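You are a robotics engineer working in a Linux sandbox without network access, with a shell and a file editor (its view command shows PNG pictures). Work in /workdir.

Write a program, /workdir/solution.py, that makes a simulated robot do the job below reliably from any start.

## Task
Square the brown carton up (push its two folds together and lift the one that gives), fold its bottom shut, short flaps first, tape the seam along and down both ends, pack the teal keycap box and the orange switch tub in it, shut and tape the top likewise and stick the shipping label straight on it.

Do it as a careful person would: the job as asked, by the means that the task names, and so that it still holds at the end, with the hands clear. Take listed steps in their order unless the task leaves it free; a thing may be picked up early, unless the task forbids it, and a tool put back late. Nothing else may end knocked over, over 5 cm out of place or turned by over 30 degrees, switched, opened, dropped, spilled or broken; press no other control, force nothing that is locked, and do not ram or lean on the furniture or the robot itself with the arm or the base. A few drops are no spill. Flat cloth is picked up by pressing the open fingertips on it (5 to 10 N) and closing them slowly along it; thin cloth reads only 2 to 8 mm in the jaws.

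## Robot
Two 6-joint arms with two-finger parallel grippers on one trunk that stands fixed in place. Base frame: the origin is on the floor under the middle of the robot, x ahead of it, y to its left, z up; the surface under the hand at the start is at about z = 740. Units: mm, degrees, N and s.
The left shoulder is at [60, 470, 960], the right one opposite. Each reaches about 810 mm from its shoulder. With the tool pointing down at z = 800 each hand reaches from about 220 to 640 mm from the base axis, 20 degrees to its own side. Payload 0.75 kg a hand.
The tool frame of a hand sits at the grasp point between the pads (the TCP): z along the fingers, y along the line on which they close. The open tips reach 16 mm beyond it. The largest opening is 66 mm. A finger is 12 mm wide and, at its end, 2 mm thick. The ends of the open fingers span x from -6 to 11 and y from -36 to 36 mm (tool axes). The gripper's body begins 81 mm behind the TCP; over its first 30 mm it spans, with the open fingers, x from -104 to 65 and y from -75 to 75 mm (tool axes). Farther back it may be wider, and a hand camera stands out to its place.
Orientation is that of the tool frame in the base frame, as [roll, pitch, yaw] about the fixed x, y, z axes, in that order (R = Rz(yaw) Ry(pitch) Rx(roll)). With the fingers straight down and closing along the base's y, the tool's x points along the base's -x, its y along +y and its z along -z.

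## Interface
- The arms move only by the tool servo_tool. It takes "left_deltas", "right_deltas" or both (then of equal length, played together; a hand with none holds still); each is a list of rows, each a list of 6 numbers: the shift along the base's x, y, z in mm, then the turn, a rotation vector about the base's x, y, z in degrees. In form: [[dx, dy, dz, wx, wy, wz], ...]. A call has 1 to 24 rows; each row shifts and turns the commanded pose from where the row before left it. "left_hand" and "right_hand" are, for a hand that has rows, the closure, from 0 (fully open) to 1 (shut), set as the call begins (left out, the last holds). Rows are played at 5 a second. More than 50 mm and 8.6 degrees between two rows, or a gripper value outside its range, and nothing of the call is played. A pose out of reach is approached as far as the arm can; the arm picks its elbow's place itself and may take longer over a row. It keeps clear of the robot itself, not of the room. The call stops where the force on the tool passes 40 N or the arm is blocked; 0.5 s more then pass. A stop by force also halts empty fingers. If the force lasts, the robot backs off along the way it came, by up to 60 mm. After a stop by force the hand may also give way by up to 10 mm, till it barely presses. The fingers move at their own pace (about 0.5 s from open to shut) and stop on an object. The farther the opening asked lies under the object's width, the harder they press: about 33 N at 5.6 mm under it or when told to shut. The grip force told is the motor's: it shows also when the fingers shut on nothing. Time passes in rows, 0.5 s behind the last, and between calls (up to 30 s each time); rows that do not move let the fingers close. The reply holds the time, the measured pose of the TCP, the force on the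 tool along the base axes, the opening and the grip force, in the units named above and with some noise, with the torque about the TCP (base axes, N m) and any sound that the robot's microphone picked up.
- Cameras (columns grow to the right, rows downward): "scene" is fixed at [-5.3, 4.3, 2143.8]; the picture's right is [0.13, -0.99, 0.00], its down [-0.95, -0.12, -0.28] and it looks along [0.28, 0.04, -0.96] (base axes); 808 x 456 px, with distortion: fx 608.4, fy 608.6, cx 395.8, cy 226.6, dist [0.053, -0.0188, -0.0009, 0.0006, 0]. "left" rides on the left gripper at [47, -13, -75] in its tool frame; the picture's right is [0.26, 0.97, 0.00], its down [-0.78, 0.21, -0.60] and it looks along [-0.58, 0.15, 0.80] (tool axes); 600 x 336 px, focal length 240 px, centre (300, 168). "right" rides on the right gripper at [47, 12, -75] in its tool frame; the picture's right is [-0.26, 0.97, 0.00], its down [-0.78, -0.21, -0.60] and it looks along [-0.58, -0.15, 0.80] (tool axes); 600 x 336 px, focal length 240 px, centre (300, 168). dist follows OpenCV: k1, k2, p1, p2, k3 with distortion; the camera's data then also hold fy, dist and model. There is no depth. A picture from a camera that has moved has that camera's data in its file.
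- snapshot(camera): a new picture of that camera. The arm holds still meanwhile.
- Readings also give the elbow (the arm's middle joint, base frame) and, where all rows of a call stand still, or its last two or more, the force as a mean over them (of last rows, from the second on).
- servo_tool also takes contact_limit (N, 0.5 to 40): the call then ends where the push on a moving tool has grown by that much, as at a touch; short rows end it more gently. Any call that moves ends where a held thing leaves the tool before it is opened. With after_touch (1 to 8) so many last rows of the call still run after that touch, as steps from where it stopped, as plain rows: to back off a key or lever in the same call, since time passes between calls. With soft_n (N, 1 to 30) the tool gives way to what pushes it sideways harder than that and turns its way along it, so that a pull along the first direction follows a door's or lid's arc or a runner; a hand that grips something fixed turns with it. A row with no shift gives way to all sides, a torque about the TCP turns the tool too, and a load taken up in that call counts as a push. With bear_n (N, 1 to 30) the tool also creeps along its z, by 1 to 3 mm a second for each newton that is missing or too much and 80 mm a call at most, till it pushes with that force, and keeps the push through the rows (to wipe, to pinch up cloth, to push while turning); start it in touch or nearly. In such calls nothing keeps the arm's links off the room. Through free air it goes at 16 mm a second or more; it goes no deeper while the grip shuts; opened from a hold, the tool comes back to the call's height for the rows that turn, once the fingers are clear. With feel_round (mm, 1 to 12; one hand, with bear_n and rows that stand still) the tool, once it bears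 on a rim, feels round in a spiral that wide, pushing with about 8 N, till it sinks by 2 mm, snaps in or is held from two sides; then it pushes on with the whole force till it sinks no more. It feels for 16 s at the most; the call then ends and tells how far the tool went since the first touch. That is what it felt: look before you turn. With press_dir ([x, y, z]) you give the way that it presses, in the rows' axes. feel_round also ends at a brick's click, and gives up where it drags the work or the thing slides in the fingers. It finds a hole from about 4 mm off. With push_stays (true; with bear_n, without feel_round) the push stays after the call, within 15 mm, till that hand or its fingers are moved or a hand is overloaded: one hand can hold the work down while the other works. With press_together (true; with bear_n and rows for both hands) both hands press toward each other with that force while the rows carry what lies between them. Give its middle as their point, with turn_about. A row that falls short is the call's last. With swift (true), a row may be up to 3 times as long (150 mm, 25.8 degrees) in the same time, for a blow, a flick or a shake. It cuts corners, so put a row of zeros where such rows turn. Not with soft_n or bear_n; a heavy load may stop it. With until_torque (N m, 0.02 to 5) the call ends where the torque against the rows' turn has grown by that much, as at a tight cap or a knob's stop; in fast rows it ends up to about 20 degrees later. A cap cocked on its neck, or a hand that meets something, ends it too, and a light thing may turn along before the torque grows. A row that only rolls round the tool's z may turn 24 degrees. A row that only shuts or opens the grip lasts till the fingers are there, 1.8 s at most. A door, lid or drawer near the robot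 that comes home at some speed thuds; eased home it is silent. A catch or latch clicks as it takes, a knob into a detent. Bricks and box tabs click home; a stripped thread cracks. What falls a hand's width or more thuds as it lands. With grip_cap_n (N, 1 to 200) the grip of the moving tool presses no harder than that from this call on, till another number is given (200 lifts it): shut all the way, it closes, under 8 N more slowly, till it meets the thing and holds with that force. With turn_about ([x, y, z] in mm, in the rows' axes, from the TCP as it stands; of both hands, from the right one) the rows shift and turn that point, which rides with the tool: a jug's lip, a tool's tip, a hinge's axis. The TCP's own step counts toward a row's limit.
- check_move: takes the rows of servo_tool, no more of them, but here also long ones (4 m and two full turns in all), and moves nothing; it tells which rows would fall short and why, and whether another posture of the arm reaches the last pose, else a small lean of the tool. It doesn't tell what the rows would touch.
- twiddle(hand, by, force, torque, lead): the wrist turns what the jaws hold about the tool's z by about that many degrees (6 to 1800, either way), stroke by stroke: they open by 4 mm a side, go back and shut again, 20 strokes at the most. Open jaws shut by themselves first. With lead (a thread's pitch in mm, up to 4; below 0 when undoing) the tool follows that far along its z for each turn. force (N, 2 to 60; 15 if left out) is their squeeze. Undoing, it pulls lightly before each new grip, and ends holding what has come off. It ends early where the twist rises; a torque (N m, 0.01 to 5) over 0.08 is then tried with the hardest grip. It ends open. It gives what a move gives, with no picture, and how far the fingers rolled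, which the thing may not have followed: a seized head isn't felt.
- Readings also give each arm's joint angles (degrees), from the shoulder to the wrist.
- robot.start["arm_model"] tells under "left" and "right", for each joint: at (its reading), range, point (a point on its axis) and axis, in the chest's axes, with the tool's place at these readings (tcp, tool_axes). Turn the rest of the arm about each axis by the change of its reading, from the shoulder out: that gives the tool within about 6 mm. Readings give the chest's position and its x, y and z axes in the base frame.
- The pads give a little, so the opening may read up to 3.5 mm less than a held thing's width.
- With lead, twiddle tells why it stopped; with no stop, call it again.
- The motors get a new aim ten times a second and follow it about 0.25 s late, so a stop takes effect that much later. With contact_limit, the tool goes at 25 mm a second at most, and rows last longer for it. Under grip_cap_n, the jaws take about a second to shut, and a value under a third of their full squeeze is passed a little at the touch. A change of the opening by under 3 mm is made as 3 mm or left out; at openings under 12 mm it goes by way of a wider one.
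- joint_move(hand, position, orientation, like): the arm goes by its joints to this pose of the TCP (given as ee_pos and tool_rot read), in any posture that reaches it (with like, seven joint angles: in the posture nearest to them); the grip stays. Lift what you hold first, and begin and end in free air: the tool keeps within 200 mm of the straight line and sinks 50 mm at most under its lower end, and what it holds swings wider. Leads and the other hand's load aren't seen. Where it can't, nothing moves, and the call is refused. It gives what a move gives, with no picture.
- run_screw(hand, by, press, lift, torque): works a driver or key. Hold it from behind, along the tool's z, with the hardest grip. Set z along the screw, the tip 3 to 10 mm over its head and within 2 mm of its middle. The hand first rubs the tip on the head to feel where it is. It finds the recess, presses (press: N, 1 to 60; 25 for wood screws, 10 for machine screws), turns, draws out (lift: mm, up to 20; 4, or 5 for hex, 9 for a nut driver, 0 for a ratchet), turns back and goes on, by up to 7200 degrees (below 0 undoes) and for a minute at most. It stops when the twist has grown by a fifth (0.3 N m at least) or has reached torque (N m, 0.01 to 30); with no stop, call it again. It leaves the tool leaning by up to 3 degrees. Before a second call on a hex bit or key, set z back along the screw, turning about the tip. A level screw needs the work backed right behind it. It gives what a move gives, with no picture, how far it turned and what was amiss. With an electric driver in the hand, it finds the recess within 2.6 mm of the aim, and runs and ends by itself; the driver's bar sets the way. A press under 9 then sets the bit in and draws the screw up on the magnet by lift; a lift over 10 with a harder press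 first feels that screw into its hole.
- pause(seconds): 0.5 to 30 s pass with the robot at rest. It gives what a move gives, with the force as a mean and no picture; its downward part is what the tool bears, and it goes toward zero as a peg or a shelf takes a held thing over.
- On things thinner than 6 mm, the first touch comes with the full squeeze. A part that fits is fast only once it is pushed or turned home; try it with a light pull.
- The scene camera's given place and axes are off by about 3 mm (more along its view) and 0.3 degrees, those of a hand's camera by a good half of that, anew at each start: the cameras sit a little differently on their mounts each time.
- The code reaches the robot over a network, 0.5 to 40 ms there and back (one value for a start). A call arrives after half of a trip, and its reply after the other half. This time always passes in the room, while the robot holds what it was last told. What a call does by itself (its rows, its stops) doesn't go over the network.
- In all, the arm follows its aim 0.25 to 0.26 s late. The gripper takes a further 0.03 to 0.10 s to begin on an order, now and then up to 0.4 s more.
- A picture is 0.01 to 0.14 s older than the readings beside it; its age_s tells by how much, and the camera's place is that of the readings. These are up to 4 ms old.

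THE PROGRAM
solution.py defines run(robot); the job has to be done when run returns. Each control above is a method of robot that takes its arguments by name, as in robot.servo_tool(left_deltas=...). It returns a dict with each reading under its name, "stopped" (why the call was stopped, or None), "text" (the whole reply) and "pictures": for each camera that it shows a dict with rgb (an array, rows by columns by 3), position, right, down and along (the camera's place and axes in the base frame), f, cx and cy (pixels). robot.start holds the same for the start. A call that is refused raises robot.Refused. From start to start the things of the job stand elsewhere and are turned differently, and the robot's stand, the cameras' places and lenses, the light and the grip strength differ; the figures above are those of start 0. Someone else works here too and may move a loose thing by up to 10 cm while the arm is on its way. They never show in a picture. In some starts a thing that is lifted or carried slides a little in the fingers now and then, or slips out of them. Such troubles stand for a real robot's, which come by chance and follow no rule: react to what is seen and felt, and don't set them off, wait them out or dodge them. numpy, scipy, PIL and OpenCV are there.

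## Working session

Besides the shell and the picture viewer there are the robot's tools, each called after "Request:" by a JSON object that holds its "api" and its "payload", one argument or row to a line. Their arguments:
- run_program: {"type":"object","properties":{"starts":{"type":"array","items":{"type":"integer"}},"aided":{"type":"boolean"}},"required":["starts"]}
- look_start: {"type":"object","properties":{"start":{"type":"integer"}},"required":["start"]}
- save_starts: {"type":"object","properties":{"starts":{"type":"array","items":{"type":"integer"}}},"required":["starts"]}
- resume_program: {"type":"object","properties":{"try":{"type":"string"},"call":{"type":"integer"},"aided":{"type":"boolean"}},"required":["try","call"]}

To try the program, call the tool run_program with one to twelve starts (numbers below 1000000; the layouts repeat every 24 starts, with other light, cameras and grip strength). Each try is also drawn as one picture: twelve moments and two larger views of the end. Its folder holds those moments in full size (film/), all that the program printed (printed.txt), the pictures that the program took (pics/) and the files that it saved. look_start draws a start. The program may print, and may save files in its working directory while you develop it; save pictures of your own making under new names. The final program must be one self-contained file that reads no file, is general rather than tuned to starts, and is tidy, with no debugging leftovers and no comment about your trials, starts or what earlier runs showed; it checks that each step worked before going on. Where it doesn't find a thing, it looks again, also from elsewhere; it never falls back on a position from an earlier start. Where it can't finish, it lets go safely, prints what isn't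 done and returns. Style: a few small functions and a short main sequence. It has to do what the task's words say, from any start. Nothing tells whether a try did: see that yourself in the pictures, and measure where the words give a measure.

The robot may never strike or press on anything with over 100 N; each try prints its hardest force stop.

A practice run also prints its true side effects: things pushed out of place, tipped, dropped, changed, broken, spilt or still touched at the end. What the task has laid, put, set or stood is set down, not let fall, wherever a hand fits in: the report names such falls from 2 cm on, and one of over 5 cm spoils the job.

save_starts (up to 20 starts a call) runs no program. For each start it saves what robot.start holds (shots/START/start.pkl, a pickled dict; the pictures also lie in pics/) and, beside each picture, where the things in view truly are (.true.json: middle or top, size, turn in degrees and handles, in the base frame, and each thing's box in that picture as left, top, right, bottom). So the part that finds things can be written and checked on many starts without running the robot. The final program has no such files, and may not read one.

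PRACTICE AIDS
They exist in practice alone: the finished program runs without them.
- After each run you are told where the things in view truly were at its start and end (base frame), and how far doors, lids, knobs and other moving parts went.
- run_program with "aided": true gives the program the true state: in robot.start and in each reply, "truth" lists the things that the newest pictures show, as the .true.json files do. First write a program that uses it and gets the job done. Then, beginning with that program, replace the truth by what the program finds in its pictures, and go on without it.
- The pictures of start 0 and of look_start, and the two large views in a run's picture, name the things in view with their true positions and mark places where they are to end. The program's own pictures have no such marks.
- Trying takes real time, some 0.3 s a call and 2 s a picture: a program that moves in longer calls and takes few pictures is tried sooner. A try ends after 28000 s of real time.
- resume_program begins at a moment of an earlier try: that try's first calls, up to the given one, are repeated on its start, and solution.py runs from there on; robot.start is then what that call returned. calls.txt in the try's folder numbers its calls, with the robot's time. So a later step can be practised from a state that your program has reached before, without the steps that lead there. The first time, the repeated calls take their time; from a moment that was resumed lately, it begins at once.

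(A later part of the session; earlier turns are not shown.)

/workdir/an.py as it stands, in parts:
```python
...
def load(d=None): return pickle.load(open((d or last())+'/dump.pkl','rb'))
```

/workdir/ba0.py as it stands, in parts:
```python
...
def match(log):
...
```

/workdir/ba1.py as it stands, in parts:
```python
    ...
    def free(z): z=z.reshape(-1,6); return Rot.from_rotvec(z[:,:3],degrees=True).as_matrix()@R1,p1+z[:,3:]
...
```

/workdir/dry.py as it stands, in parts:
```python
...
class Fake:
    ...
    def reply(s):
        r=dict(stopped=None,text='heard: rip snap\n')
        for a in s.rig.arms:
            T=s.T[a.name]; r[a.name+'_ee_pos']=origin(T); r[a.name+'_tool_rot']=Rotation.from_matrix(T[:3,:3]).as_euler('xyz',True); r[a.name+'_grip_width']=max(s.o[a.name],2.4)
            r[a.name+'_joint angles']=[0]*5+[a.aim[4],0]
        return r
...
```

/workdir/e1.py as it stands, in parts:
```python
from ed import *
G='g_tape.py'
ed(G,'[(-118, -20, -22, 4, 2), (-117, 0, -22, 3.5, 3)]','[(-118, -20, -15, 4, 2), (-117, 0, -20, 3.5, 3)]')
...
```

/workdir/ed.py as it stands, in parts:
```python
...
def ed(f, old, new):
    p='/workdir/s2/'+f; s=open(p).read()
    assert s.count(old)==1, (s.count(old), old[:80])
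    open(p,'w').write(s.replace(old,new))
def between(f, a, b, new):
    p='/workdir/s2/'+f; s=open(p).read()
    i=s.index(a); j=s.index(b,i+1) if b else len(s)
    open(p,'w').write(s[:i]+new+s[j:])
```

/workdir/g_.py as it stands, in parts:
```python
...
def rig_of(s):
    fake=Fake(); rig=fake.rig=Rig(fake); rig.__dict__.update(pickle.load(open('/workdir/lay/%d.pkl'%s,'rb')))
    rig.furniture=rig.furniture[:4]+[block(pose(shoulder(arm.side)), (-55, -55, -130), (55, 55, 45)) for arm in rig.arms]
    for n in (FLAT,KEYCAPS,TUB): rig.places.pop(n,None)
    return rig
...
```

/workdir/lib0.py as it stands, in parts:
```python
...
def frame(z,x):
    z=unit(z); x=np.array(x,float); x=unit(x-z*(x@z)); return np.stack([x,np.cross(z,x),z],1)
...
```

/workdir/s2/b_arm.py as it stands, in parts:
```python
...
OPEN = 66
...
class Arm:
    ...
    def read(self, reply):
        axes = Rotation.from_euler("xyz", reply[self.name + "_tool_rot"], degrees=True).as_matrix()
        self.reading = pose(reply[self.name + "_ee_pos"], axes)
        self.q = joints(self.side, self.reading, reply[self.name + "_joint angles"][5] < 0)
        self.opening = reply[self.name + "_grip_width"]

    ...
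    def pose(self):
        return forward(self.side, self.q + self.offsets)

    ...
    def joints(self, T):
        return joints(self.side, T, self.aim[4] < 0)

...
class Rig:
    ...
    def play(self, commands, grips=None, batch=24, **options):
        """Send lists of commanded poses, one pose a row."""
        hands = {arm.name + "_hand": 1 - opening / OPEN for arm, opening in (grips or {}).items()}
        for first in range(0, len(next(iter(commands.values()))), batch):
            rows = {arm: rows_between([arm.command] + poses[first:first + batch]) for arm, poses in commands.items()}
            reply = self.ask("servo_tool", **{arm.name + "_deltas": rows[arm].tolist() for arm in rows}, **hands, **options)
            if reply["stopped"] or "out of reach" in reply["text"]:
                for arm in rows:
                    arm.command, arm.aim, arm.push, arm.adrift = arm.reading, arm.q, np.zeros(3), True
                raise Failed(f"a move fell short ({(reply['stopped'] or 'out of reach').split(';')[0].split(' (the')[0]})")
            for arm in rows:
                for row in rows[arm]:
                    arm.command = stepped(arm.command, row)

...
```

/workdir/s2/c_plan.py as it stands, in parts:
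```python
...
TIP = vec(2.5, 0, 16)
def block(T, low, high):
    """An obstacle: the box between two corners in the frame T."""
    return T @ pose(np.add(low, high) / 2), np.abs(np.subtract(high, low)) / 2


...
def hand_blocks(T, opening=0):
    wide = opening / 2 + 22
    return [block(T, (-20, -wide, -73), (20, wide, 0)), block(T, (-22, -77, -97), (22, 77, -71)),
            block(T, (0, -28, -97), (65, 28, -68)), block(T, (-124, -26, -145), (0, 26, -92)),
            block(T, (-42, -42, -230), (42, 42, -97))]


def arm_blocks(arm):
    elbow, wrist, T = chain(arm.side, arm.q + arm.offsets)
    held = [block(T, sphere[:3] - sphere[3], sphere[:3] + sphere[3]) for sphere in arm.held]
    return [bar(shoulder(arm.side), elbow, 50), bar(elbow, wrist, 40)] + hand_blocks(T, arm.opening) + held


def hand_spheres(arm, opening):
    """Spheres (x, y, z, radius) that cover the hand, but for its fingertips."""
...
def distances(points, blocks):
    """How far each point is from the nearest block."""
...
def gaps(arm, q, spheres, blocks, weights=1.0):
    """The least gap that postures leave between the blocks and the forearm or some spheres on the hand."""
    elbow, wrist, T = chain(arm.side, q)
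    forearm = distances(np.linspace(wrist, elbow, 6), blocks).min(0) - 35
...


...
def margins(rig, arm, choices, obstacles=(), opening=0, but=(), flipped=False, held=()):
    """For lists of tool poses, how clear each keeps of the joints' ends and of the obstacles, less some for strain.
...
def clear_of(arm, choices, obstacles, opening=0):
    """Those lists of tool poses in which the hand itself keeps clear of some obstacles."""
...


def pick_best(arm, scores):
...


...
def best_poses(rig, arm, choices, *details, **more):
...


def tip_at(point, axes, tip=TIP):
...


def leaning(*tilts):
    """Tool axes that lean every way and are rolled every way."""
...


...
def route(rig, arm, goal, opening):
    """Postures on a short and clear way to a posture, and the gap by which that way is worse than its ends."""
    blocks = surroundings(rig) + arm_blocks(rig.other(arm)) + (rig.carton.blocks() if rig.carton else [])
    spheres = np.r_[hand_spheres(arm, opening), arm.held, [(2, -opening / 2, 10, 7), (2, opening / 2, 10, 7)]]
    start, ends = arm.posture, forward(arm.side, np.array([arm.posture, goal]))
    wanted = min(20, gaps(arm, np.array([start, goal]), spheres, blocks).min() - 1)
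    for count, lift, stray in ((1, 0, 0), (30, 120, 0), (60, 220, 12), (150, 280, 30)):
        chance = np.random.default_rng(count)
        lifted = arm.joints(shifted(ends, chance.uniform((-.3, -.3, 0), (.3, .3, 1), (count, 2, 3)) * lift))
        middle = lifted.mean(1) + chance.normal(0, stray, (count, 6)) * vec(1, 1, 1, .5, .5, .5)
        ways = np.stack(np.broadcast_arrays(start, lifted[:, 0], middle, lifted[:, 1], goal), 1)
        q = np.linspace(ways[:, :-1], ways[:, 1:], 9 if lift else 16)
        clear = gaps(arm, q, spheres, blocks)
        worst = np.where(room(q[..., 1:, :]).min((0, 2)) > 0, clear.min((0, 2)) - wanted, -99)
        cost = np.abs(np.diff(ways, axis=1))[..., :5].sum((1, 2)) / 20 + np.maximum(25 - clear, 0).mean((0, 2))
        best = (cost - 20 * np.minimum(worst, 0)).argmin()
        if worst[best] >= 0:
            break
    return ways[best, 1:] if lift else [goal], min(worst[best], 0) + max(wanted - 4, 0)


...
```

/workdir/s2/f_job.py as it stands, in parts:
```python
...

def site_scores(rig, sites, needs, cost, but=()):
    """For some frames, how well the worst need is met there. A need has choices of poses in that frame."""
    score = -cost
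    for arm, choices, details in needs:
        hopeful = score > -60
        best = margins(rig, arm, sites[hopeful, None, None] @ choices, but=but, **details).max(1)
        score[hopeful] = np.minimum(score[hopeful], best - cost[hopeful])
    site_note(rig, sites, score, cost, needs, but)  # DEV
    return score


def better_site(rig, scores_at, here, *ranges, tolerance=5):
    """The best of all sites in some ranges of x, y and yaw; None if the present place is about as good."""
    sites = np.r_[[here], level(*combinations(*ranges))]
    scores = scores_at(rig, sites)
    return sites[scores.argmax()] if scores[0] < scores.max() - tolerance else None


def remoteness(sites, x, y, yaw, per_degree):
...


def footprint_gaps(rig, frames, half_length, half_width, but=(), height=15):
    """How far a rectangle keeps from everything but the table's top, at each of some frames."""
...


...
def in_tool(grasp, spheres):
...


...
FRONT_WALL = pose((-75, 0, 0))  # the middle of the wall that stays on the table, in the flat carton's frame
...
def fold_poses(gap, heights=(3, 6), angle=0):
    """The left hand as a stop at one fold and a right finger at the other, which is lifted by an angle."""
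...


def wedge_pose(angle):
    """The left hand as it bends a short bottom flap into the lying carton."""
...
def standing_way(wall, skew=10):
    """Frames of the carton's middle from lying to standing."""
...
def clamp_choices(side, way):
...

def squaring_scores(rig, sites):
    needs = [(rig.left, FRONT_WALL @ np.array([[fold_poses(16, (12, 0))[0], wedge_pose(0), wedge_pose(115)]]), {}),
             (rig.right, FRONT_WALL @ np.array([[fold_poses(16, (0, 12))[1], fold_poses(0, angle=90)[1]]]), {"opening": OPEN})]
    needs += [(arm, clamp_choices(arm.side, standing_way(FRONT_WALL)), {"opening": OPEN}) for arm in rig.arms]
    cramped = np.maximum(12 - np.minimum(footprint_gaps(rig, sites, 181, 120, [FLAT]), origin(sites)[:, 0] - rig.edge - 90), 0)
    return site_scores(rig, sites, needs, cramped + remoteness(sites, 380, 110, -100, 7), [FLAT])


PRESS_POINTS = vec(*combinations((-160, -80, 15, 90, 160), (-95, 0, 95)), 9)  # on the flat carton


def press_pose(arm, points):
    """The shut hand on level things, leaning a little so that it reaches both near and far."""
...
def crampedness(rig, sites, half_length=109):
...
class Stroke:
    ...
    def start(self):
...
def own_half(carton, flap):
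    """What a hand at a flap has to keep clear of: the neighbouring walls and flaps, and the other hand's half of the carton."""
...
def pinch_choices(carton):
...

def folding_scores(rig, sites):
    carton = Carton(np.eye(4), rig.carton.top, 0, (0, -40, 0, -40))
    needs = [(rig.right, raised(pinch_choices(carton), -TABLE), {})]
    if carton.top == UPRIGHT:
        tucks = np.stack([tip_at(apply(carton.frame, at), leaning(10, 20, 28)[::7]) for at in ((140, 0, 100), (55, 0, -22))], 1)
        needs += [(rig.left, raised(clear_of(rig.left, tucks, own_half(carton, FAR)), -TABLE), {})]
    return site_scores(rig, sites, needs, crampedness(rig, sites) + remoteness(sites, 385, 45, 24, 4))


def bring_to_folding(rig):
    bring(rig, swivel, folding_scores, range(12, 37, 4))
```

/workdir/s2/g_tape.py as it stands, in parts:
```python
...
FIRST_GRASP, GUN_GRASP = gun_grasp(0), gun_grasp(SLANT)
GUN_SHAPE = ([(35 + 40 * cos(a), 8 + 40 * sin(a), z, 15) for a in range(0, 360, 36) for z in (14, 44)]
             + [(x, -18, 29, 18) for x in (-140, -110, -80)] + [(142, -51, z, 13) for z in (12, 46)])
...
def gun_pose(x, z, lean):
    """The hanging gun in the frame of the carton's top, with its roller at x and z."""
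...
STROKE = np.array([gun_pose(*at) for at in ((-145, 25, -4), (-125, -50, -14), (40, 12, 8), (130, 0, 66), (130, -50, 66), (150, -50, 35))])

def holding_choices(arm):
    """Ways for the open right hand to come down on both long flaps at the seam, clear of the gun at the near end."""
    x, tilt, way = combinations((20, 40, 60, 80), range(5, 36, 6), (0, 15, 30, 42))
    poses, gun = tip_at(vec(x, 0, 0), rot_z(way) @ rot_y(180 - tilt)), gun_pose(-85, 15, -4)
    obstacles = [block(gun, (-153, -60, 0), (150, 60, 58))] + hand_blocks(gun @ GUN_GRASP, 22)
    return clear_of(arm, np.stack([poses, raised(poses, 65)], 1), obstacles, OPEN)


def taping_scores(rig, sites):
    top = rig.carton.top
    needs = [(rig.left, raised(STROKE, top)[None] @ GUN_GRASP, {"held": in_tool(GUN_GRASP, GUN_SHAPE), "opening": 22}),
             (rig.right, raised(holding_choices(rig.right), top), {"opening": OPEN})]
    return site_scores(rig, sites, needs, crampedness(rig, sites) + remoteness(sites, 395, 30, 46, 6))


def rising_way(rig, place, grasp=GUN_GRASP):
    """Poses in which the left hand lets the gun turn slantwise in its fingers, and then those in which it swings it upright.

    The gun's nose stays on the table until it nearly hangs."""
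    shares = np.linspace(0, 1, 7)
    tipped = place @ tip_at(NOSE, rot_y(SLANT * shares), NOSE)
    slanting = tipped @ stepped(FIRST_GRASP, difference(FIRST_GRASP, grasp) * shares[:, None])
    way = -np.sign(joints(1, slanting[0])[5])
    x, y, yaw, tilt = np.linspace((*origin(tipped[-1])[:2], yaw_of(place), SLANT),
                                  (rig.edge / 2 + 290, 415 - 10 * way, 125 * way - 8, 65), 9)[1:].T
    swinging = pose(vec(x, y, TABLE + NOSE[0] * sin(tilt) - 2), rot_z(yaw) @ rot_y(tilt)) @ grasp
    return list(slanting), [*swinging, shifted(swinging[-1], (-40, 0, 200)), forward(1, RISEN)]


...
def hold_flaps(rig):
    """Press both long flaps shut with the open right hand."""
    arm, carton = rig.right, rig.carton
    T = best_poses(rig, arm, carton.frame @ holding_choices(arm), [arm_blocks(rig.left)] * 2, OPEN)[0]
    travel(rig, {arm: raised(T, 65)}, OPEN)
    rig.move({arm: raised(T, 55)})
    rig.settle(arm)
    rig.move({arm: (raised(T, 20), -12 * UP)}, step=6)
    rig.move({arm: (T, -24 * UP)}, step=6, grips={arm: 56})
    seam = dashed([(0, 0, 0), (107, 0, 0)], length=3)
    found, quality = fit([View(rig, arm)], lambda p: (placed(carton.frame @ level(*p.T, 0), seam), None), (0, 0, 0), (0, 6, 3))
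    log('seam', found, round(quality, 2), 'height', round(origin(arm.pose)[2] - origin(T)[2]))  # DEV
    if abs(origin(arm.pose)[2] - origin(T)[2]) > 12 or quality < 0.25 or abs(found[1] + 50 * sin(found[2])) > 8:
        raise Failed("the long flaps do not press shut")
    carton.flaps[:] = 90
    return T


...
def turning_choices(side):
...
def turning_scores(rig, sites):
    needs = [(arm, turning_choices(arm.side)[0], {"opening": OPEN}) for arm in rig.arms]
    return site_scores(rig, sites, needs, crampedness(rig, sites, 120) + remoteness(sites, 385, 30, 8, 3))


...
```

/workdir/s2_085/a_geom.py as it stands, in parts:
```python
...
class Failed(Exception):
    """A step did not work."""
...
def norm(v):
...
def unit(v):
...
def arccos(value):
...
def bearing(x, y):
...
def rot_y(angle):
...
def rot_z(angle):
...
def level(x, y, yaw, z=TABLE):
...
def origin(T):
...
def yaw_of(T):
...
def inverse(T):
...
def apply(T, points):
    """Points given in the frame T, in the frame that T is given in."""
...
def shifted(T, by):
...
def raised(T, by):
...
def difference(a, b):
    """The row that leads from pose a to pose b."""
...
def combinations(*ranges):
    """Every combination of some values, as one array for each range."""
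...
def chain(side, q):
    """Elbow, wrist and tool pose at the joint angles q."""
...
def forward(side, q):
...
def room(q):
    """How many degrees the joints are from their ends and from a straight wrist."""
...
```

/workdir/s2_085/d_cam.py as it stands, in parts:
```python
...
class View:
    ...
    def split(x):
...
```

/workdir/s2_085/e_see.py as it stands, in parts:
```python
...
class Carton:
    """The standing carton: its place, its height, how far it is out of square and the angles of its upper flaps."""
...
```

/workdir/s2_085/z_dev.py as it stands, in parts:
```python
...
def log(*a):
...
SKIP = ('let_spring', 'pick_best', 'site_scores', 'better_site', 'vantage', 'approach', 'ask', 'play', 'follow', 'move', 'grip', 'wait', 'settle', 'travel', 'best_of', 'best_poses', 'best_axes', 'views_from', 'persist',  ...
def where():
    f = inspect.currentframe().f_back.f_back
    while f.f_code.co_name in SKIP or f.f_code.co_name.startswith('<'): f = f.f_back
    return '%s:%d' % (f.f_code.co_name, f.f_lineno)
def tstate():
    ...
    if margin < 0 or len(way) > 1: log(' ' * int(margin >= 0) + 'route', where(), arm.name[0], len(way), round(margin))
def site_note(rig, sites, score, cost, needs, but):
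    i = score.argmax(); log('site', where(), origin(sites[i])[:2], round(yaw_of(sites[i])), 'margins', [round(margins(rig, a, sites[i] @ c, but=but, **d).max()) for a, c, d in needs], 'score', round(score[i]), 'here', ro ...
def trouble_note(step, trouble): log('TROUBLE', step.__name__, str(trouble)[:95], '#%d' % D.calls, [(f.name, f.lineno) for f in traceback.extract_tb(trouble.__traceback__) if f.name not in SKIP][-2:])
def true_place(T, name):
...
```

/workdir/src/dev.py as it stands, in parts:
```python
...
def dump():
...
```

```bash
cd /workdir && cut -c1-500 runs/089_start4/log.txt
```

```text
t: 638.7
left_ee_pos: [286.6, -79.9, 1033.4]
left_tool_rot: [176.3, 37.1, 132.5]
left_ft_force: [3.5, -15.4, -1.4]
left_ft_torque: [0.06, 0.08, 0.07]
left_grip_width: 21.9
left_gripper_force: 17.8
left_joint angles: [73.9, 27.1, 0.0, 64.3, -22.5, 58.1, 34.4]
left_elbow: [113.0, 287.8, 1199.8]
left hand out of reach, approached as far as the arm can: row 1 (row 1: the arm would meet the other arm; short by 5.0 mm and 0.0 degrees)
right_ee_pos: [433.7, 73.3, 922.1]
right_tool_rot: [-174.8, 32.9, -98.8]
right_ft_force: [-3.9, -5.9, 19.7]
right_ft_torque: [0.1, -0.06, -0.04]
right_grip_width: 54.9
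right_gripper_force: 0.0
right_joint angles: [52.3, 46.1, 0.0, 50.8, 13.3, 52.2, -32.6]
right_elbow: [217.1, -265.9, 1125.0]
left joints allow a turn about the tool's z of: [0.0, -80.0]
chest position: [-0.4, -0.2, 960.1]
chest axes: [[1.0, 0.0, 0.0003], [0.0, 1.0, 0.0001], [-0.0003, -0.0001, 1.0]]
[0, 0, 20, 0, 0, 0] left hand would fall short: row 1 (row 1: the arm would meet the other arm; short by 20.0 mm and 0.0 degrees; no clear posture reaches the last pose from here)
[0, 0, 70, 0, 0, 0] left hand would fall short: row 1 (row 1: the arm would meet the other arm; short by 70.0 mm and 0.0 degrees; another posture of the arm reaches the last pose)
[10, 10, 0, 0, 0, 0] left hand would fall short: row 1 (row 1: the arm would meet the other arm; short by 13.0 mm and 0.0 degrees; no clear posture reaches the last pose from here)
[-20, 0, 0, 0, 0, 0] every row is in reach
[0, 20, 0, 0, 0, 0] every row is in reach
[0, -20, 0, 0, 0, 0] left hand would fall short: row 1 (row 1: the arm would meet the other arm; short by 20.0 mm and 0.0 degrees; no clear posture reaches the last pose from here; it does with the tool turned by [-2.0, -13.0, 7.0] degrees about the base axes)
{'stopped': None, 'left hand would fall short': 'row 1 (row 1: the arm would meet the other arm; short by 20.0 mm and 0.0 degrees; no clear posture reaches the last pose from here; it does with the tool turned by [-2.0, -13.0, 7.0] degrees about the base axes)', 'pictures': {}}
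```

```bash
cd /workdir && cat > /tmp/q.py <<'E'
import sys; sys.argv=['x']
exec(open('g_.py').read().split("if __name__=='__main__':\n  for")[0])
def main():
    rig=rig_of(4)
    L,R=rig.arms
    L.q=vec(73.9,27.1,64.3,-22.5,58.1,34.4); R.q=vec(52.3,46.1,50.8,13.3,52.2,-32.6); L.opening=22; R.opening=55
    print(chain(1,L.q)[1],chain(-1,R.q)[:2])
    for b in arm_blocks(L): print(origin(b[0]).round(), b[1], gaps(R,R.q,hand_spheres(R,55),[b]).round())
    for b in arm_blocks(R): print(origin(b[0]).round(), b[1], gaps(L,L.q,hand_spheres(L,22),[b]).round())
    T=forward(1,L.q); sp=hand_spheres(L,22); e,w,_=chain(-1,R.q)
    P=apply(T,sp[:,:3]); u=unit(w-e); t=(P-e)@u; d=norm(P-e-t[:,None]*u)-sp[:,3]
    for i in d.argsort()[:4]: print(sp[i],P[i],t[i],d[i])
main()
E
python3 /tmp/q.py
cat > solution.py <<'E'
def run(robot):
    f=open('log.txt','a')
    print(robot.start['text'][:2500],file=f)
E
```

```text
[ 195.8   -0.4 1192.6] (array([ 217.4, -266.3, 1125.1]), array([ 399.6,  -30.6, 1089.1]))
[  86.  379. 1080.] [ 50.   50.  202.9] 294.0
[ 154.  144. 1196.] [ 40.  40. 190.] 106.0
[ 270.  -66. 1062.] [20.  33.  36.5] 29.0
[ 248.  -47. 1100.] [22. 77. 13.] 41.0
[ 231.  -28. 1080.] [32.5 28.  14.5] 64.0
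[ 266.  -69. 1165.] [62.  26.  26.5] 37.0
[ 212.  -15. 1164.] [42.  42.  66.5] 55.0
[ 139. -368. 1043.] [ 50.   50.  202.9] 87.0
[ 309. -148. 1107.] [ 40.  40. 190.] 3.0
[428.  54. 952.] [20.  49.5 36.5] 131.0
[419.  30. 992.] [22. 77. 13.] 98.0
[416.   3. 973.] [32.5 28.  14.5] 114.0
[ 422.   63. 1055.] [62.  26.  26.5] 94.0
[ 406.  -12. 1059.] [42.  42.  66.5] 46.0
[-16.  24. -44.  13.] [ 292.1  -55.1 1079.3] 216.68643599843355 59.88265326596344
[-11.  20. -24.  10.] [ 295.6  -63.  1060.1] 214.96676321687133 63.909345294128045
[-16. -24. -44.  13.] [ 258.   -88.8 1076.8] 169.8101266005541 68.42129556440318
[-102.    0. -112.   24.] [ 290.6  -95.5 1184. ] 171.51131570362162 68.63117314557519
```

Request:
{"api": "resume_program", "payload": {
  "try": "088_start4",
  "call": 405
}}

```text
start 4: the program ran to its end; ended at 649 s after 0 calls; force stops 0; side effects: parcel gun is still touched; picture: runs/090_start4/film.png
truly, at the start (base frame, mm): teal keycap box middle [411.0, -232.0, 756.0], turned -144.0 degrees; brown carton inside top [414.0, 258.0, 818.0], turned -54.0 degrees; orange switch tub middle [457.0, -50.0, 771.0], turned 177.0 degrees; shipping label middle [634.0, -122.0, 815.0], turned -101.0 degrees; brown carton left bottom flap middle [363.0, 259.0, 748.0], turned to 0.0 degrees (shut 90.0, open 0.0); brown carton left wall middle [428.0, 306.0, 748.0], turned to 2.0 degrees (shut 90.0, open 0.0); brown carton front bottom flap middle [378.0, 232.0, 742.0], turned to 0.0 degrees (shut 90.0, open 0.0); brown carton left top flap middle [493.0, 353.0, 748.0], turned to 0.0 degrees (shut 90.0, open 0.0); brown carton front top flap middle [513.0, 331.0, 742.0], turned to 0.0 degrees (shut 90.0, open 0.0); brown carton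 back bottom flap middle [466.0, 111.0, 751.0], turned to 0.0 degrees (shut 90.0, open 0.0); brown carton back wall middle [534.0, 160.0, 751.0], turned to 178.0 degrees (shut 90.0, open 0.0); brown carton back top flap middle [602.0, 209.0, 751.0], turned to 0.0 degrees (shut 90.0, open 0.0); blue tape gun middle [504.0, 537.0, 769.0], turned 11.0 degrees
truly, at the end (base frame, mm): teal keycap box middle [419.0, -338.0, 756.0], turned 179.0 degrees; brown carton inside top [403.0, 32.0, 901.0], turned -138.0 degrees; orange switch tub middle [580.0, -338.0, 771.0], turned 135.0 degrees; shipping label middle [634.0, -122.0, 815.0], turned -101.0 degrees; blue tape gun middle [296.0, -37.0, 1206.0], turned -29.0 degrees; sticker roll middle [416.0, -500.0, 752.0], turned 90.0 degrees; brown carton front bottom flap middle [372.0, 66.0, 930.0], turned to 52.9 degrees (shut 90.0, open 0.0); brown carton back bottom flap middle [430.0, -6.0, 930.0], turned to 52.4 degrees (shut 90.0, open 0.0); brown carton right bottom flap middle [351.0, -17.0, 904.0], turned to 88.8 degrees (shut 90.0, open 0.0); brown carton left bottom flap middle [451.0, 78.0, 904.0], turned to 88.8 degrees (shut 90.0, open 0.0); brown carton right wall middle [322.0, -42.0, 861.0], turned to 87.4 degrees (shut 90.0, open 0.0); brown carton back wall middle [450.0, -29.0, 861.0], turned to 92.6 degrees (shut 90.0, open 0.0); teal t-shirt middle [600.0, -755.0, 742.0], its own corners (two of the hem, then the upper outer ends) [[331.0, -586.0, 742.0], [350.0, -950.0, 743.0], [741.0, -1022.0, 743.0], [712.0, -474.0, 743.0]], the middle of its top edge [824.0, -743.0, 742.0], 100% lying open
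truly, parts that move: brown carton left bottom flap turns from 90 (shut) to 0 (open) degrees: 0 at the start, 0 to 88.8 on the way, 88.8 at the end; brown carton left wall turns from 90 (shut) to 0 (open) degrees: 2 at the start, 2 to 2 on the way, 2 at the end; brown carton front bottom flap turns from 90 (shut) to 0 (open) degrees: 0 at the start, 0 to 90.3 on the way, 52.9 at the end; brown carton left top flap turns from 90 (shut) to 0 (open) degrees: 0 at the start, 0 to 0 on the way, 0 at the end; brown carton front top flap turns from 90 (shut) to 0 (open) degrees: 0 at the start, -0.3 to 0.4 on the way, -0.3 at the end; brown carton back bottom flap turns from 90 (shut) to 0 (open) degrees: 0 at the start, 0 to 90.3 on the way, 52.4 at the end; brown carton back wall turns from 90 (shut) to 0 (open) degrees: 178 at the start, 92.4 to 178 on the way, 92.6 at the end; brown carton back top flap turns from 90 (shut) to 0 (open) degrees: 0 at the start, 0 to 0 on the way, 0 at the end
```

```bash
cd /workdir && grep -v "^chest\|ft_\|grip" runs/090_start4/log.txt | cut -c1-500
```

```text
t: 649.3
left hand out of reach, approached as far as the arm can: row 8 (row 8: the arm is stretched; short by 23.0 mm and 1.0 degrees)
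right_ee_pos: [274.3, -573.7, 1005.2]
right_tool_rot: [-176.4, 3.0, 161.7]
right_joint angles: [-23.0, -24.2, 0.0, 124.5, -3.5, 76.5, -3.9]
right_elbow: [-2.9, -442.9, 1258.0]
left joints allow a turn about the tool's z of: [190.0, -150.0]
```

```bash
cd /workdir && grep "^left_\(ee\|tool\|joint\|elbow\)" runs/090_start4/log.txt | cut -c1-200; python3 - <<'E'
import pickle
d=pickle.load(open('shots/0/start.pkl','rb'))
for j in d['arm_model']['left']['joints'] if 'joints' in d['arm_model']['left'] else d['arm_model']['left'].items(): print(j)
E
```

```text
left_ee_pos: [313.9, -22.3, 1249.4]
left_tool_rot: [179.7, 44.7, 137.1]
left_joint angles: [69.3, 32.0, 0.0, 13.9, -18.5, 92.6, 18.6]
left_elbow: [134.0, 273.8, 1182.8]
('at', [40.64, 8.09, 0.0, 86.66, 0.01, 86.56, 40.43])
('range', [[-175.0, 175.0], [-104.0, 70.0], [0.0, 0.0], [2.0, 178.0], [-175.0, 175.0], [-105.0, 126.0], [-175.0, 175.0]])
('point', [[60.0, 470.0, -48.0], [60.0, 470.0, 0.0], [60.0, 470.0, 0.0], [136.8, 404.1, 288.6], [288.0, 274.3, 272.1], [363.6, 209.4, 263.8], [361.8, 211.0, 159.1]])
('axis', [[0.0, 0.0, -1.0], [0.6513, 0.7589, 0.0], [0.0, 0.0, 0.0], [0.6513, 0.7589, 0.0], [-0.7562, 0.649, 0.0829], [0.6512, 0.7589, -0.0002], [0.0175, -0.0148, 0.9997]])
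('slides', [False, False, False, False, False, False, False])
('tcp', [360.2, 212.4, 64.1])
('tool_axes', [[-0.9999, 0.0027, 0.0167], [0.0029, 0.9999, 0.0147], [-0.0167, 0.0148, -0.9998]])
```

```bash
cd /workdir && cat s2/a_geom.py > solution.py && sed -n '1,/^# -* moving the soft arms/p' s2/b_arm.py >> solution.py && cat >> solution.py <<'E'
import pickle,re
def run(robot):
    s=robot.start; rng=np.random.default_rng(1); out=[]
    T0={n:pose(s[n+'_ee_pos'],Rotation.from_euler('xyz',s[n+'_tool_rot'],True).as_matrix()) for n in ('left','right')}
    def rand(side,lo,hi):
        while 1:
            w=rng.uniform(0,360); T=pose(rng.uniform(lo,hi),rot_z(w)@rot_y(rng.uniform(0,55))@rot_z(-w+rng.uniform(-100,100))@rot_y(180)); q=joints(side,T)
            if room(q)>8 and q[2]>35: return T
    for i in range(700):
        R=rand(-1,(280,-120,850),(500,100,1080)); L1=rand(1,(230,-200,850),(500,60,1150)); L0=shifted(L1,(rng.uniform(-100,100),350,rng.uniform(-50,100)))
        if room(joints(1,L0))<3: continue
        Lm=shifted(T0['left'],(0,150,0)); z=[0]*6
        rows=dict(left_deltas=[difference(T0['left'],Lm).tolist(),difference(Lm,L0).tolist(),z,difference(L0,L1).tolist()],right_deltas=[z,z,difference(T0['right'],R).tolist(),z])
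        try: r=robot.check_move(**rows)
        except robot.Refused as e: continue
        out.append((R,L0,L1,r['text']))
    pickle.dump(out,open('probe.pkl','wb'))
E
```

```text
(no output)
```

Request:
{"api": "run_program", "payload": {
  "starts": [0],
  "aided": true
}}

```text
start 0: the program ran to its end; ended at 7 s after 681 calls; force stops 0; side effects: none; picture: runs/091_start0/film.png
truly, at the start (base frame, mm): teal keycap box middle [318.0, -242.0, 756.0], turned 125.0 degrees; brown carton inside top [330.0, 211.0, 818.0], turned -69.0 degrees; orange switch tub middle [425.0, -81.0, 771.0], turned -147.0 degrees; shipping label middle [541.0, -128.0, 815.0], turned -92.0 degrees; brown carton left wall middle [357.0, 254.0, 748.0], turned to 2.0 degrees (shut 90.0, open 0.0); brown carton back bottom flap middle [342.0, 56.0, 751.0], turned to 0.0 degrees (shut 90.0, open 0.0); brown carton left bottom flap middle [282.0, 225.0, 748.0], turned to 0.0 degrees (shut 90.0, open 0.0); brown carton left top flap middle [431.0, 282.0, 748.0], turned to 0.0 degrees (shut 90.0, open 0.0); brown carton front bottom flap middle [289.0, 196.0, 742.0], turned to 0.0 degrees (shut 90.0, open 0.0); brown carton front top flap middle [446.0, 255.0, 742.0], turned to 0.0 degrees (shut 90.0, open 0.0); brown carton back wall middle [420.0, 85.0, 751.0], turned to 178.0 degrees (shut 90.0, open 0.0); brown carton back top flap middle [499.0, 115.0, 751.0], turned to 0.0 degrees (shut 90.0, open 0.0); label feeder middle [574.0, -129.0, 777.0], turned -92.0 degrees; blue tape gun middle [443.0, 502.0, 769.0], turned 17.0 degrees; carton leaflet middle [741.0, 226.0, 873.0], turned -94.0 degrees
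truly, at the end (base frame, mm): teal keycap box middle [318.0, -242.0, 756.0], turned 125.0 degrees; brown carton inside top [330.0, 211.0, 818.0], turned -69.0 degrees; orange switch tub middle [425.0, -81.0, 771.0], turned -147.0 degrees; shipping label middle [541.0, -128.0, 815.0], turned -92.0 degrees; brown carton left wall middle [357.0, 254.0, 748.0], turned to 2.0 degrees (shut 90.0, open 0.0); brown carton back bottom flap middle [342.0, 56.0, 751.0], turned to 0.0 degrees (shut 90.0, open 0.0); brown carton left bottom flap middle [282.0, 225.0, 748.0], turned to 0.0 degrees (shut 90.0, open 0.0); brown carton left top flap middle [431.0, 282.0, 748.0], turned to 0.0 degrees (shut 90.0, open 0.0); brown carton front bottom flap middle [289.0, 196.0, 742.0], turned to 0.0 degrees (shut 90.0, open 0.0); brown carton front top flap middle [446.0, 255.0, 742.0], turned to 0.0 degrees (shut 90.0, open 0.0); brown carton back wall middle [420.0, 85.0, 751.0], turned to 178.0 degrees (shut 90.0, open 0.0); brown carton back top flap middle [499.0, 115.0, 751.0], turned to 0.0 degrees (shut 90.0, open 0.0); label feeder middle [574.0, -129.0, 777.0], turned -92.0 degrees; blue tape gun middle [443.0, 502.0, 769.0], turned 17.0 degrees; carton leaflet middle [741.0, 226.0, 873.0], turned -94.0 degrees
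truly, parts that move: brown carton left wall turns from 90 (shut) to 0 (open) degrees: 2 at the start, 2 to 2 on the way, 2 at the end; brown carton back bottom flap turns from 90 (shut) to 0 (open) degrees: 0 at the start, 0 to 0 on the way, 0 at the end; brown carton left bottom flap turns from 90 (shut) to 0 (open) degrees: 0 at the start, 0 to 0 on the way, 0 at the end; brown carton left top flap turns from 90 (shut) to 0 (open) degrees: 0 at the start, 0 to 0 on the way, 0 at the end; brown carton front bottom flap turns from 90 (shut) to 0 (open) degrees: 0 at the start, 0 to 0 on the way, 0 at the end; brown carton front top flap turns from 90 (shut) to 0 (open) degrees: 0 at the start, 0 to 0 on the way, 0 at the end; brown carton back wall turns from 90 (shut) to 0 (open) degrees: 178 at the start, 178 to 178 on the way, 178 at the end; brown carton back top flap turns from 90 (shut) to 0 (open) degrees: 0 at the start, 0 to 0 on the way, 0 at the end
```

```bash
cd /workdir && cat > /tmp/q.py <<'E'
import sys; sys.argv=['x']
exec(open('g_.py').read().split("if __name__=='__main__':\n  for")[0])
import re,collections
out=pickle.load(open('runs/091_start0/probe.pkl','rb'))
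print(collections.Counter(re.sub(r'[-\d.]+ ?(mm|degrees)','',t)[:130] for *_,t in out).most_common(8))
B=[];free=[]
for R,L0,L1,t in out:
    m=re.match(r'left hand would fall short: row 4 \(row 4: the arm would meet the other arm; short by ([\d.]+) mm',t)
    if m and 'right hand' not in t: B.append((joints(-1,R),joints(1,shifted(L1,unit(origin(L0)-origin(L1))*float(m[1])))))
    elif t.startswith('every'): free.append((joints(-1,R),joints(1,L1)))
B=np.array(B);free=np.array(free);print(len(B),len(free))
pickle.dump((B,free),open('/tmp/B.pkl','wb'))
def main():
    rig=rig_of(4); L,R=rig.arms; g=[]
    for qr,ql in B:
        L.q,R.q=ql,qr; g.append((gaps(R,qr,hand_spheres(R,66),arm_blocks(L)),gaps(L,ql,hand_spheres(L,66),arm_blocks(R))))
    g=np.array(g); print(np.percentile(g,[0,10,25,50,75,90,100],axis=0).T)
main()
E
python3 /tmp/q.py
```

```text
[('every row is in reach', 448), ('left hand would fall short: row 4 (row 4: the arm would meet the other arm; short by  and ; no clear posture reaches the last pose', 115), ('left hand would fall short: row 4 (row 4: the arm would meet the other arm; short by  and ; another posture of the arm reaches the', 108), ('right hand would fall short: row 3, 4 (row 3: joint 6 at its end (1 is at the shoulder); short by  and ; another posture of the ar', 2), ("left hand would fall short: row 2, 3, 4 (row 2: the arm would meet the robot's body; short by  and ; another posture of the arm re", 2), ('left hand would fall short: row 4 (row 4: joint 6 at its end (1 is at the shoulder); short by  and ; another posture of the arm re', 2), ("left hand would fall short: row 2, 3, 4 (row 2: the arm can't take that pose from this posture; short by  and ; another posture of", 2), ('left hand would fall short: row 2, 3, 4 (row 2: joint 6 at its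 end (1 is at the shoulder); short by  and ; another posture of the ', 1)]
222 448
[[-41.6 -33.5 -27.1 -18.7 -12.5  -3.3  30.3]
 [-52.  -33.3 -27.7 -19.3 -11.3  -4.6  19.5]]
```

```bash
cd /workdir && cat > /tmp/q.py <<'E'
import sys; sys.argv=['x']
exec(open('g_.py').read().split("if __name__=='__main__':\n  for")[0])
B,free=pickle.load(open('/tmp/B.pkl','rb'))
B=np.r_[B,[[vec(52.3,46.1,50.8,13.3,52.2,-32.6),vec(73.9,27.1,64.3,-22.5,58.1,34.4)]]]
def pts(side,q):
    e,w,T=chain(side,q); return np.concatenate([np.linspace(e,w,31)[:-1],np.linspace(w,apply(T,(0,0,10)),22)]).swapaxes(0,1)
def Dm(X): return norm(pts(-1,X[:,0])[:,:,None]-pts(1,X[:,1])[:,None])
Db,Df=Dm(B),Dm(free)
def main():
    rig=rig_of(4); L,R=rig.arms
    rows=[]
    for (qr,ql),d in zip(B,Db):
        L.q,R.q=ql,qr; i,j=np.unravel_index(d.argmin(),d.shape)
        rows.append((max(gaps(R,qr,hand_spheres(R,66),arm_blocks(L)),gaps(L,ql,hand_spheres(L,66),arm_blocks(R))),d.min(),i,j))
    rows=np.array(rows); print(rows[rows[:,0].argsort()][-16:].round()); print(rows[-1]); print(np.percentile(rows[:,1],[0,10,50,90,100]),np.percentile(Df.min((1,2)),[0,2,10]))
    kn=[0,10,20,29,30,35,40,45,51]
    def rad(p): return np.interp(np.arange(52),kn,p)
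    def g(p,D): r=rad(p); return (D-r[:,None]-r[None]).min((1,2))
    f=least_squares(lambda p:np.r_[g(p,Db),np.minimum(g(p,Df),0),np.diff(p)*.05],np.full(9,45.),loss='soft_l1',f_scale=3); print(f.x,np.percentile(g(f.x,Db),[0,5,25,50,75,95,100]),g(f.x,Db)[-1])
main()
E
python3 /tmp/q.py
```

```text
[[  0.  94.  41.  51.]
 [  0.  69.  51.  37.]
 [  1.  96.  30.  37.]
 [  1. 114.  33.  30.]
 [  2. 106.  33.  46.]
 [  6.  69.  40.  51.]
 [  7.  60.  35.  51.]
 [  7.  80.  20.  51.]
 [  8.  52.  51.  31.]
 [  9.  57.  23.  51.]
 [ 10. 102.  24.  48.]
 [ 12.  65.  34.  51.]
 [ 14. 147.  42.  35.]
 [ 22.  78.  22.  51.]
 [ 23.  89.  20.  48.]
 [ 30.  57.  24.  51.]]
[23.1 88.6 20.  48. ]
[  3.5  40.4  73.7 114.1 146.8] [ 6.8 34.3 65.9]
[ 77.9  28.5  63.5  50.7  39.5  54.6  53.2 -28.6   0.1] [-52.2 -32.7 -11.1   3.5  14.1  27.7  43.1] 3.5481544538263847
```

```bash
cd /workdir && cat > /tmp/e.py <<'E'
from ed import *
ed('b_arm.py','''                raise Failed(f"a move fell short ({(reply['stopped'] or 'out of reach').split(';')[0].split(' (the')[0]})")''',
'''                why = reply["stopped"] or reply["text"].partition("as far as the arm can: ")[2]
                raise Failed(f"a move fell short: {why.split(';')[0].split(' (the')[0]}")''')
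ed('c_plan.py','''        worst = np.where(room(q[..., 1:, :]).min((0, 2)) > 0, clear.min((0, 2)) - wanted, -99)
''','''        reached = (room(q[..., 1:, :]).min((0, 2)) > 0) & (q[..., 2].min((0, 2)) > min(start[2], goal[2], 45) - 3)
        worst = np.where(reached, clear.min((0, 2)) - wanted, -99)
''')
between('f_job.py','def site_scores(','def better_site(','''def reaching(rig, arm, choices, **details):
    """A need for site_scores: an arm has to reach one of some lists of poses, which are given in the site's frame."""
    return lambda sites: margins(rig, arm, sites[:, None, None] @ choices, **details)


def site_scores(sites, needs, cost):
    """For some frames, how well the worst need is met there. A need gives the margins of its choices at each frame."""
    score = -cost
    for need in needs:
        hopeful = score > -60
        score[hopeful] = np.minimum(score[hopeful], need(sites[hopeful]).max(1) - cost[hopeful])
    site_note(sites, score, needs)  # DEV
    return score


''')
between('f_job.py','def squaring_scores(','PRESS_POINTS =','''def squaring_scores(rig, sites):
    def need(arm, choices, opening):
        return reaching(rig, arm, np.array(choices), opening=opening, but=[FLAT])

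    needs = [need(rig.left, [FRONT_WALL @ [fold_poses(16, (12, 0))[0], wedge_pose(0), wedge_pose(115)]], 0),
             need(rig.right, [FRONT_WALL @ [fold_poses(16, (0, 12))[1], fold_poses(0, angle=90)[1]]], OPEN)]
    needs += [need(arm, clamp_choices(arm.side, standing_way(FRONT_WALL)), OPEN) for arm in rig.arms]
    cramped = np.maximum(12 - np.minimum(footprint_gaps(rig, sites, 181, 120, [FLAT]), origin(sites)[:, 0] - rig.edge - 90), 0)
    return site_scores(sites, needs, cramped + remoteness(sites, 380, 110, -100, 7))


''')
between('f_job.py','def folding_scores(','def bring_to_folding(','''def folding_scores(rig, sites):
    carton = Carton(np.eye(4), rig.carton.top, 0, (0, -40, 0, -40))
    needs = [reaching(rig, rig.right, raised(pinch_choices(carton), -TABLE))]
    if carton.top == UPRIGHT:
        tucks = np.stack([tip_at(apply(carton.frame, at), leaning(10, 20, 28)[::7]) for at in ((140, 0, 100), (55, 0, -22))], 1)
        needs += [reaching(rig, rig.left, raised(clear_of(rig.left, tucks, own_half(carton, FAR)), -TABLE))]
    return site_scores(sites, needs, crampedness(rig, sites) + remoteness(sites, 385, 45, 24, 4))


''')
ed('g_tape.py','''    needs = [(arm, turning_choices(arm.side)[0], {"opening": OPEN}) for arm in rig.arms]
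    return site_scores(rig, sites, needs,''','''    needs = [reaching(rig, arm, turning_choices(arm.side)[0], opening=OPEN) for arm in rig.arms]
    return site_scores(sites, needs,''')
between('g_tape.py','def holding_choices(','def rising_way(','''def holding_choices(arm):
    """Ways for the open right hand to come down on both long flaps at the seam, clear of the gun at the near end."""
    x, tilt, way = combinations((20, 50, 80), (10, 20, 30, 37, 44), (0, 20, 35, 50))
    poses, gun = tip_at(vec(x, 0, 0), rot_z(way) @ rot_y(180 - tilt)), gun_pose(-85, 15, -4)
    obstacles = [block(gun, (-153, -60, 0), (150, 60, 58))] + hand_blocks(gun @ GUN_GRASP, 22)
    return clear_of(arm, np.stack([poses, raised(poses, 65)], 1), obstacles, OPEN)


def holding_margins(rig, tops):
    """The margins of these ways on some tops. The robot stops where the right forearm comes near the hand with the gun."""
    poses = tops[:, None, None] @ holding_choices(rig.right)
    elbow, wrist, _ = chain(-1, joints(-1, poses))
    forearm = apply(inverse(tops)[:, None], np.linspace(elbow, wrist, 8))
    other_hand = [part for at in ((-120, -55, -4), (-120, -15, -4), (-90, 20, -4)) for part in hand_blocks(gun_pose(*at) @ GUN_GRASP, OPEN)]
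    return np.minimum(margins(rig, rig.right, poses, opening=OPEN), distances(forearm, other_hand).min((0, 3)) - 62)


def taping_scores(rig, sites):
    top = rig.carton.top
    needs = [reaching(rig, rig.left, raised(STROKE, top)[None] @ GUN_GRASP, held=in_tool(GUN_GRASP, GUN_SHAPE), opening=22),
             lambda sites: holding_margins(rig, raised(sites, top))]
    return site_scores(sites, needs, crampedness(rig, sites) + remoteness(sites, 395, 30, 46, 6))


''')
ed('g_tape.py','''    T = best_poses(rig, arm, carton.frame @ holding_choices(arm), [arm_blocks(rig.left)] * 2, OPEN)[0]
''','''    T = carton.frame @ holding_choices(arm)[pick_best(arm, holding_margins(rig, carton.frame[None])[0]), 0]
''')
between('z_dev.py','def site_note(','def trouble_note(','''def site_note(sites, score, needs):
    i = score.argmax(); log('site', where(), origin(sites[i])[:2], round(yaw_of(sites[i])), 'margins', [round(n(sites[i:i + 1]).max()) for n in needs], 'score', round(score[i]), 'here', round(score[0]))
''')
ed('z_dev.py','''def where():
    f = inspect.currentframe().f_back.f_back
    while f.f_code.co_name in SKIP or f.f_code.co_name.startswith('<'): f = f.f_back
''','''def where():
    f = inspect.currentframe().f_back.f_back
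    while f.f_back and (f.f_code.co_name in SKIP or f.f_code.co_name.startswith('<')): f = f.f_back
''')
E
python3 /tmp/e.py; cat > /tmp/q.py <<'E'
import sys; sys.argv=['x']
exec(open('g_.py').read().split("if __name__=='__main__':\n  for")[0])
def main():
  for s in (4,3,6,0):
    rig=rig_of(s); print('start',s,'edge',rig.edge,len(holding_choices(rig.right)))
    for top in (UPSIDE_DOWN,UPRIGHT):
      rig.carton=Carton(level(400,30,40),top)
      for yaw in (32,38,44,50,56):
        t=time.time(); sites=level(*combinations(np.arange(max(rig.edge + 100, 320), 440, 12),range(-40,150,15),[yaw]))
        sc=taping_scores(rig,sites); S=sites[sc.argmax()]; m=holding_margins(rig,raised(S,top)[None])[0]; T=holding_choices(rig.right)[m.argmax(),0]
        print('      hold',apply(T,TIP).round(),arccos(-T[2,2]).round(),bearing(*T[:2,2]).round(),round(time.time()-t,1))
main()
E
python3 /tmp/q.py | paste - - | sed 's/  */ /g' | cut -c1-230
```

```text
start 4 edge 306.0 34	 site taping_scores:1765 [406. 35.] 32 margins [-999, 19] score -1002 here -1003
 hold [50. 0. 0.] 37.0 50.0 0.0	 site taping_scores:1765 [406. 35.] 38 margins [0, 19] score -2 here -1002
 hold [50. 0. 0.] 37.0 50.0 0.0	 site taping_scores:1765 [406. 35.] 44 margins [18, 18] score -1 here -1002
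 hold [50. 0. 0.] 44.0 50.0 0.1	 site taping_scores:1765 [406. 35.] 50 margins [18, 13] score -1 here -1002
 hold [50. 0. 0.] 44.0 50.0 0.1	 site taping_scores:1765 [406. 65.] 56 margins [18, -17] score -20 here -1003
 hold [50. 0. 0.] 44.0 35.0 0.0	 site taping_scores:1765 [406. 35.] 32 margins [-999, 19] score -1002 here -1003
 hold [80. 0. 0.] 37.0 50.0 0.0	 site taping_scores:1765 [406. 95.] 38 margins [-3, 11] score -6 here -1002
 hold [50. 0. 0.] 44.0 50.0 0.0	 site taping_scores:1765 [406. 35.] 44 margins [17, 18] score -1 here -1002
 hold [50. 0. 0.] 44.0 50.0 0.0	 site taping_scores:1765 [406. 35.] 50 margins [17, 15] score -1 here -1002
 hold [50. 0. 0.] 44.0 50.0 0.0	 site taping_scores:1765 [406. 50.] 56 margins [17, -2] score -5 here -1003
 hold [50. 0. 0.] 44.0 50.0 0.0	start 3 edge 250.0 34
 site taping_scores:1765 [362. 35.] 32 margins [13, 19] score -4 here -1004	 hold [50. 0. 0.] 30.0 50.0 0.0
 site taping_scores:1765 [398. 35.] 38 margins [18, 19] score -2 here -1003	 hold [50. 0. 0.] 37.0 50.0 0.1
 site taping_scores:1765 [398. 35.] 44 margins [18, 18] score -1 here -1002	 hold [50. 0. 0.] 44.0 50.0 0.1
 site taping_scores:1765 [398. 35.] 50 margins [18, 15] score -1 here -1002	 hold [50. 0. 0.] 44.0 50.0 0.1
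 site taping_scores:1765 [386. 50.] 56 margins [17, 2] score -3 here -1003	 hold [50. 0. 0.] 44.0 50.0 0.1
 site taping_scores:1765 [362. 20.] 32 margins [-12, 19] score -16 here -1004	 hold [80. 0. 0.] 30.0 50.0 0.0
 site taping_scores:1765 [398. 35.] 38 margins [1, 19] score -2 here -16	 hold [80. 0. 0.] 37.0 50.0 0.1
 site taping_scores:1765 [398. 35.] 44 margins [17, 18] score -1 here -14	 hold [50. 0. 0.] 37.0 50.0 0.1
 site taping_scores:1765 [398. 35.] 50 margins [17, 14] score -1 here -1002	 hold [50. 0. 0.] 44.0 50.0 0.1
 site taping_scores:1765 [386. 35.] 56 margins [17, 1] score -2 here -1003	 hold [50. 0. 0.] 44.0 50.0 0.1
start 6 edge 198.0 34	 site taping_scores:1765 [344. 35.] 32 margins [7, 19] score -4 here -13
 hold [50. 0. 0.] 30.0 50.0 0.1	 site taping_scores:1765 [356. 35.] 38 margins [18, 19] score -2 here -1011
 hold [80. 0. 0.] 37.0 50.0 0.1	 site taping_scores:1765 [368. 50.] 44 margins [18, 18] score -1 here -1008
 hold [50. 0. 0.] 37.0 50.0 0.1	 site taping_scores:1765 [368. 35.] 50 margins [18, 18] score -1 here -1006
 hold [80. 0. 0.] 44.0 50.0 0.1	 site taping_scores:1765 [380. 50.] 56 margins [17, 3] score -3 here -1004
 hold [50. 0. 0.] 44.0 50.0 0.1	 site taping_scores:1765 [344. 20.] 32 margins [-14, 19] score -18 here -27
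 hold [80. 0. 0.] 30.0 50.0 0.1	 site taping_scores:1765 [368. 65.] 38 margins [-10, 18] score -13 here -25
 hold [50. 0. 0.] 37.0 50.0 0.1	 site taping_scores:1765 [368. 50.] 44 margins [5, 18] score -1 here -23
 hold [80. 0. 0.] 37.0 50.0 0.1	 site taping_scores:1765 [368. 35.] 50 margins [16, 18] score -1 here -1006
 hold [80. 0. 0.] 44.0 50.0 0.1	 site taping_scores:1765 [380. 50.] 56 margins [17, 6] score -3 here -1004
 hold [50. 0. 0.] 44.0 50.0 0.1	start 0 edge 198.0 34
 site taping_scores:1765 [332. 20.] 32 margins [-4, 19] score -8 here -13	 hold [80. 0. 0.] 30.0 50.0 0.1
 site taping_scores:1765 [344. 35.] 38 margins [9, 19] score -3 here -1011	 hold [80. 0. 0.] 30.0 50.0 0.1
 site taping_scores:1765 [380. 35.] 44 margins [2, 18] score -1 here -1008	 hold [50. 0. 0.] 37.0 50.0 0.1
 site taping_scores:1765 [392. 35.] 50 margins [18, 16] score -1 here -1006	 hold [50. 0. 0.] 44.0 50.0 0.1
 site taping_scores:1765 [380. 50.] 56 margins [17, 3] score -3 here -1004	 hold [50. 0. 0.] 44.0 50.0 0.1
 site taping_scores:1765 [320. 20.] 32 margins [-14, 19] score -26 here -27	 hold [80. 0. 0.] 30.0 50.0 0.1
 site taping_scores:1765 [344. 20.] 38 margins [-12, 18] score -15 here -25	 hold [80. 0. 0.] 37.0 50.0 0.1
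 site taping_scores:1765 [368. 35.] 44 margins [-5, 18] score -6 here -23	 hold [80. 0. 0.] 37.0 50.0 0.1
 site taping_scores:1765 [392. 35.] 50 margins [3, 15] score -1 here -1006	 hold [50. 0. 0.] 44.0 50.0 0.1
 site taping_scores:1765 [392. 35.] 56 margins [17, 0] score -2 here -1004	 hold [50. 0. 0.] 44.0 50.0 0.1
```

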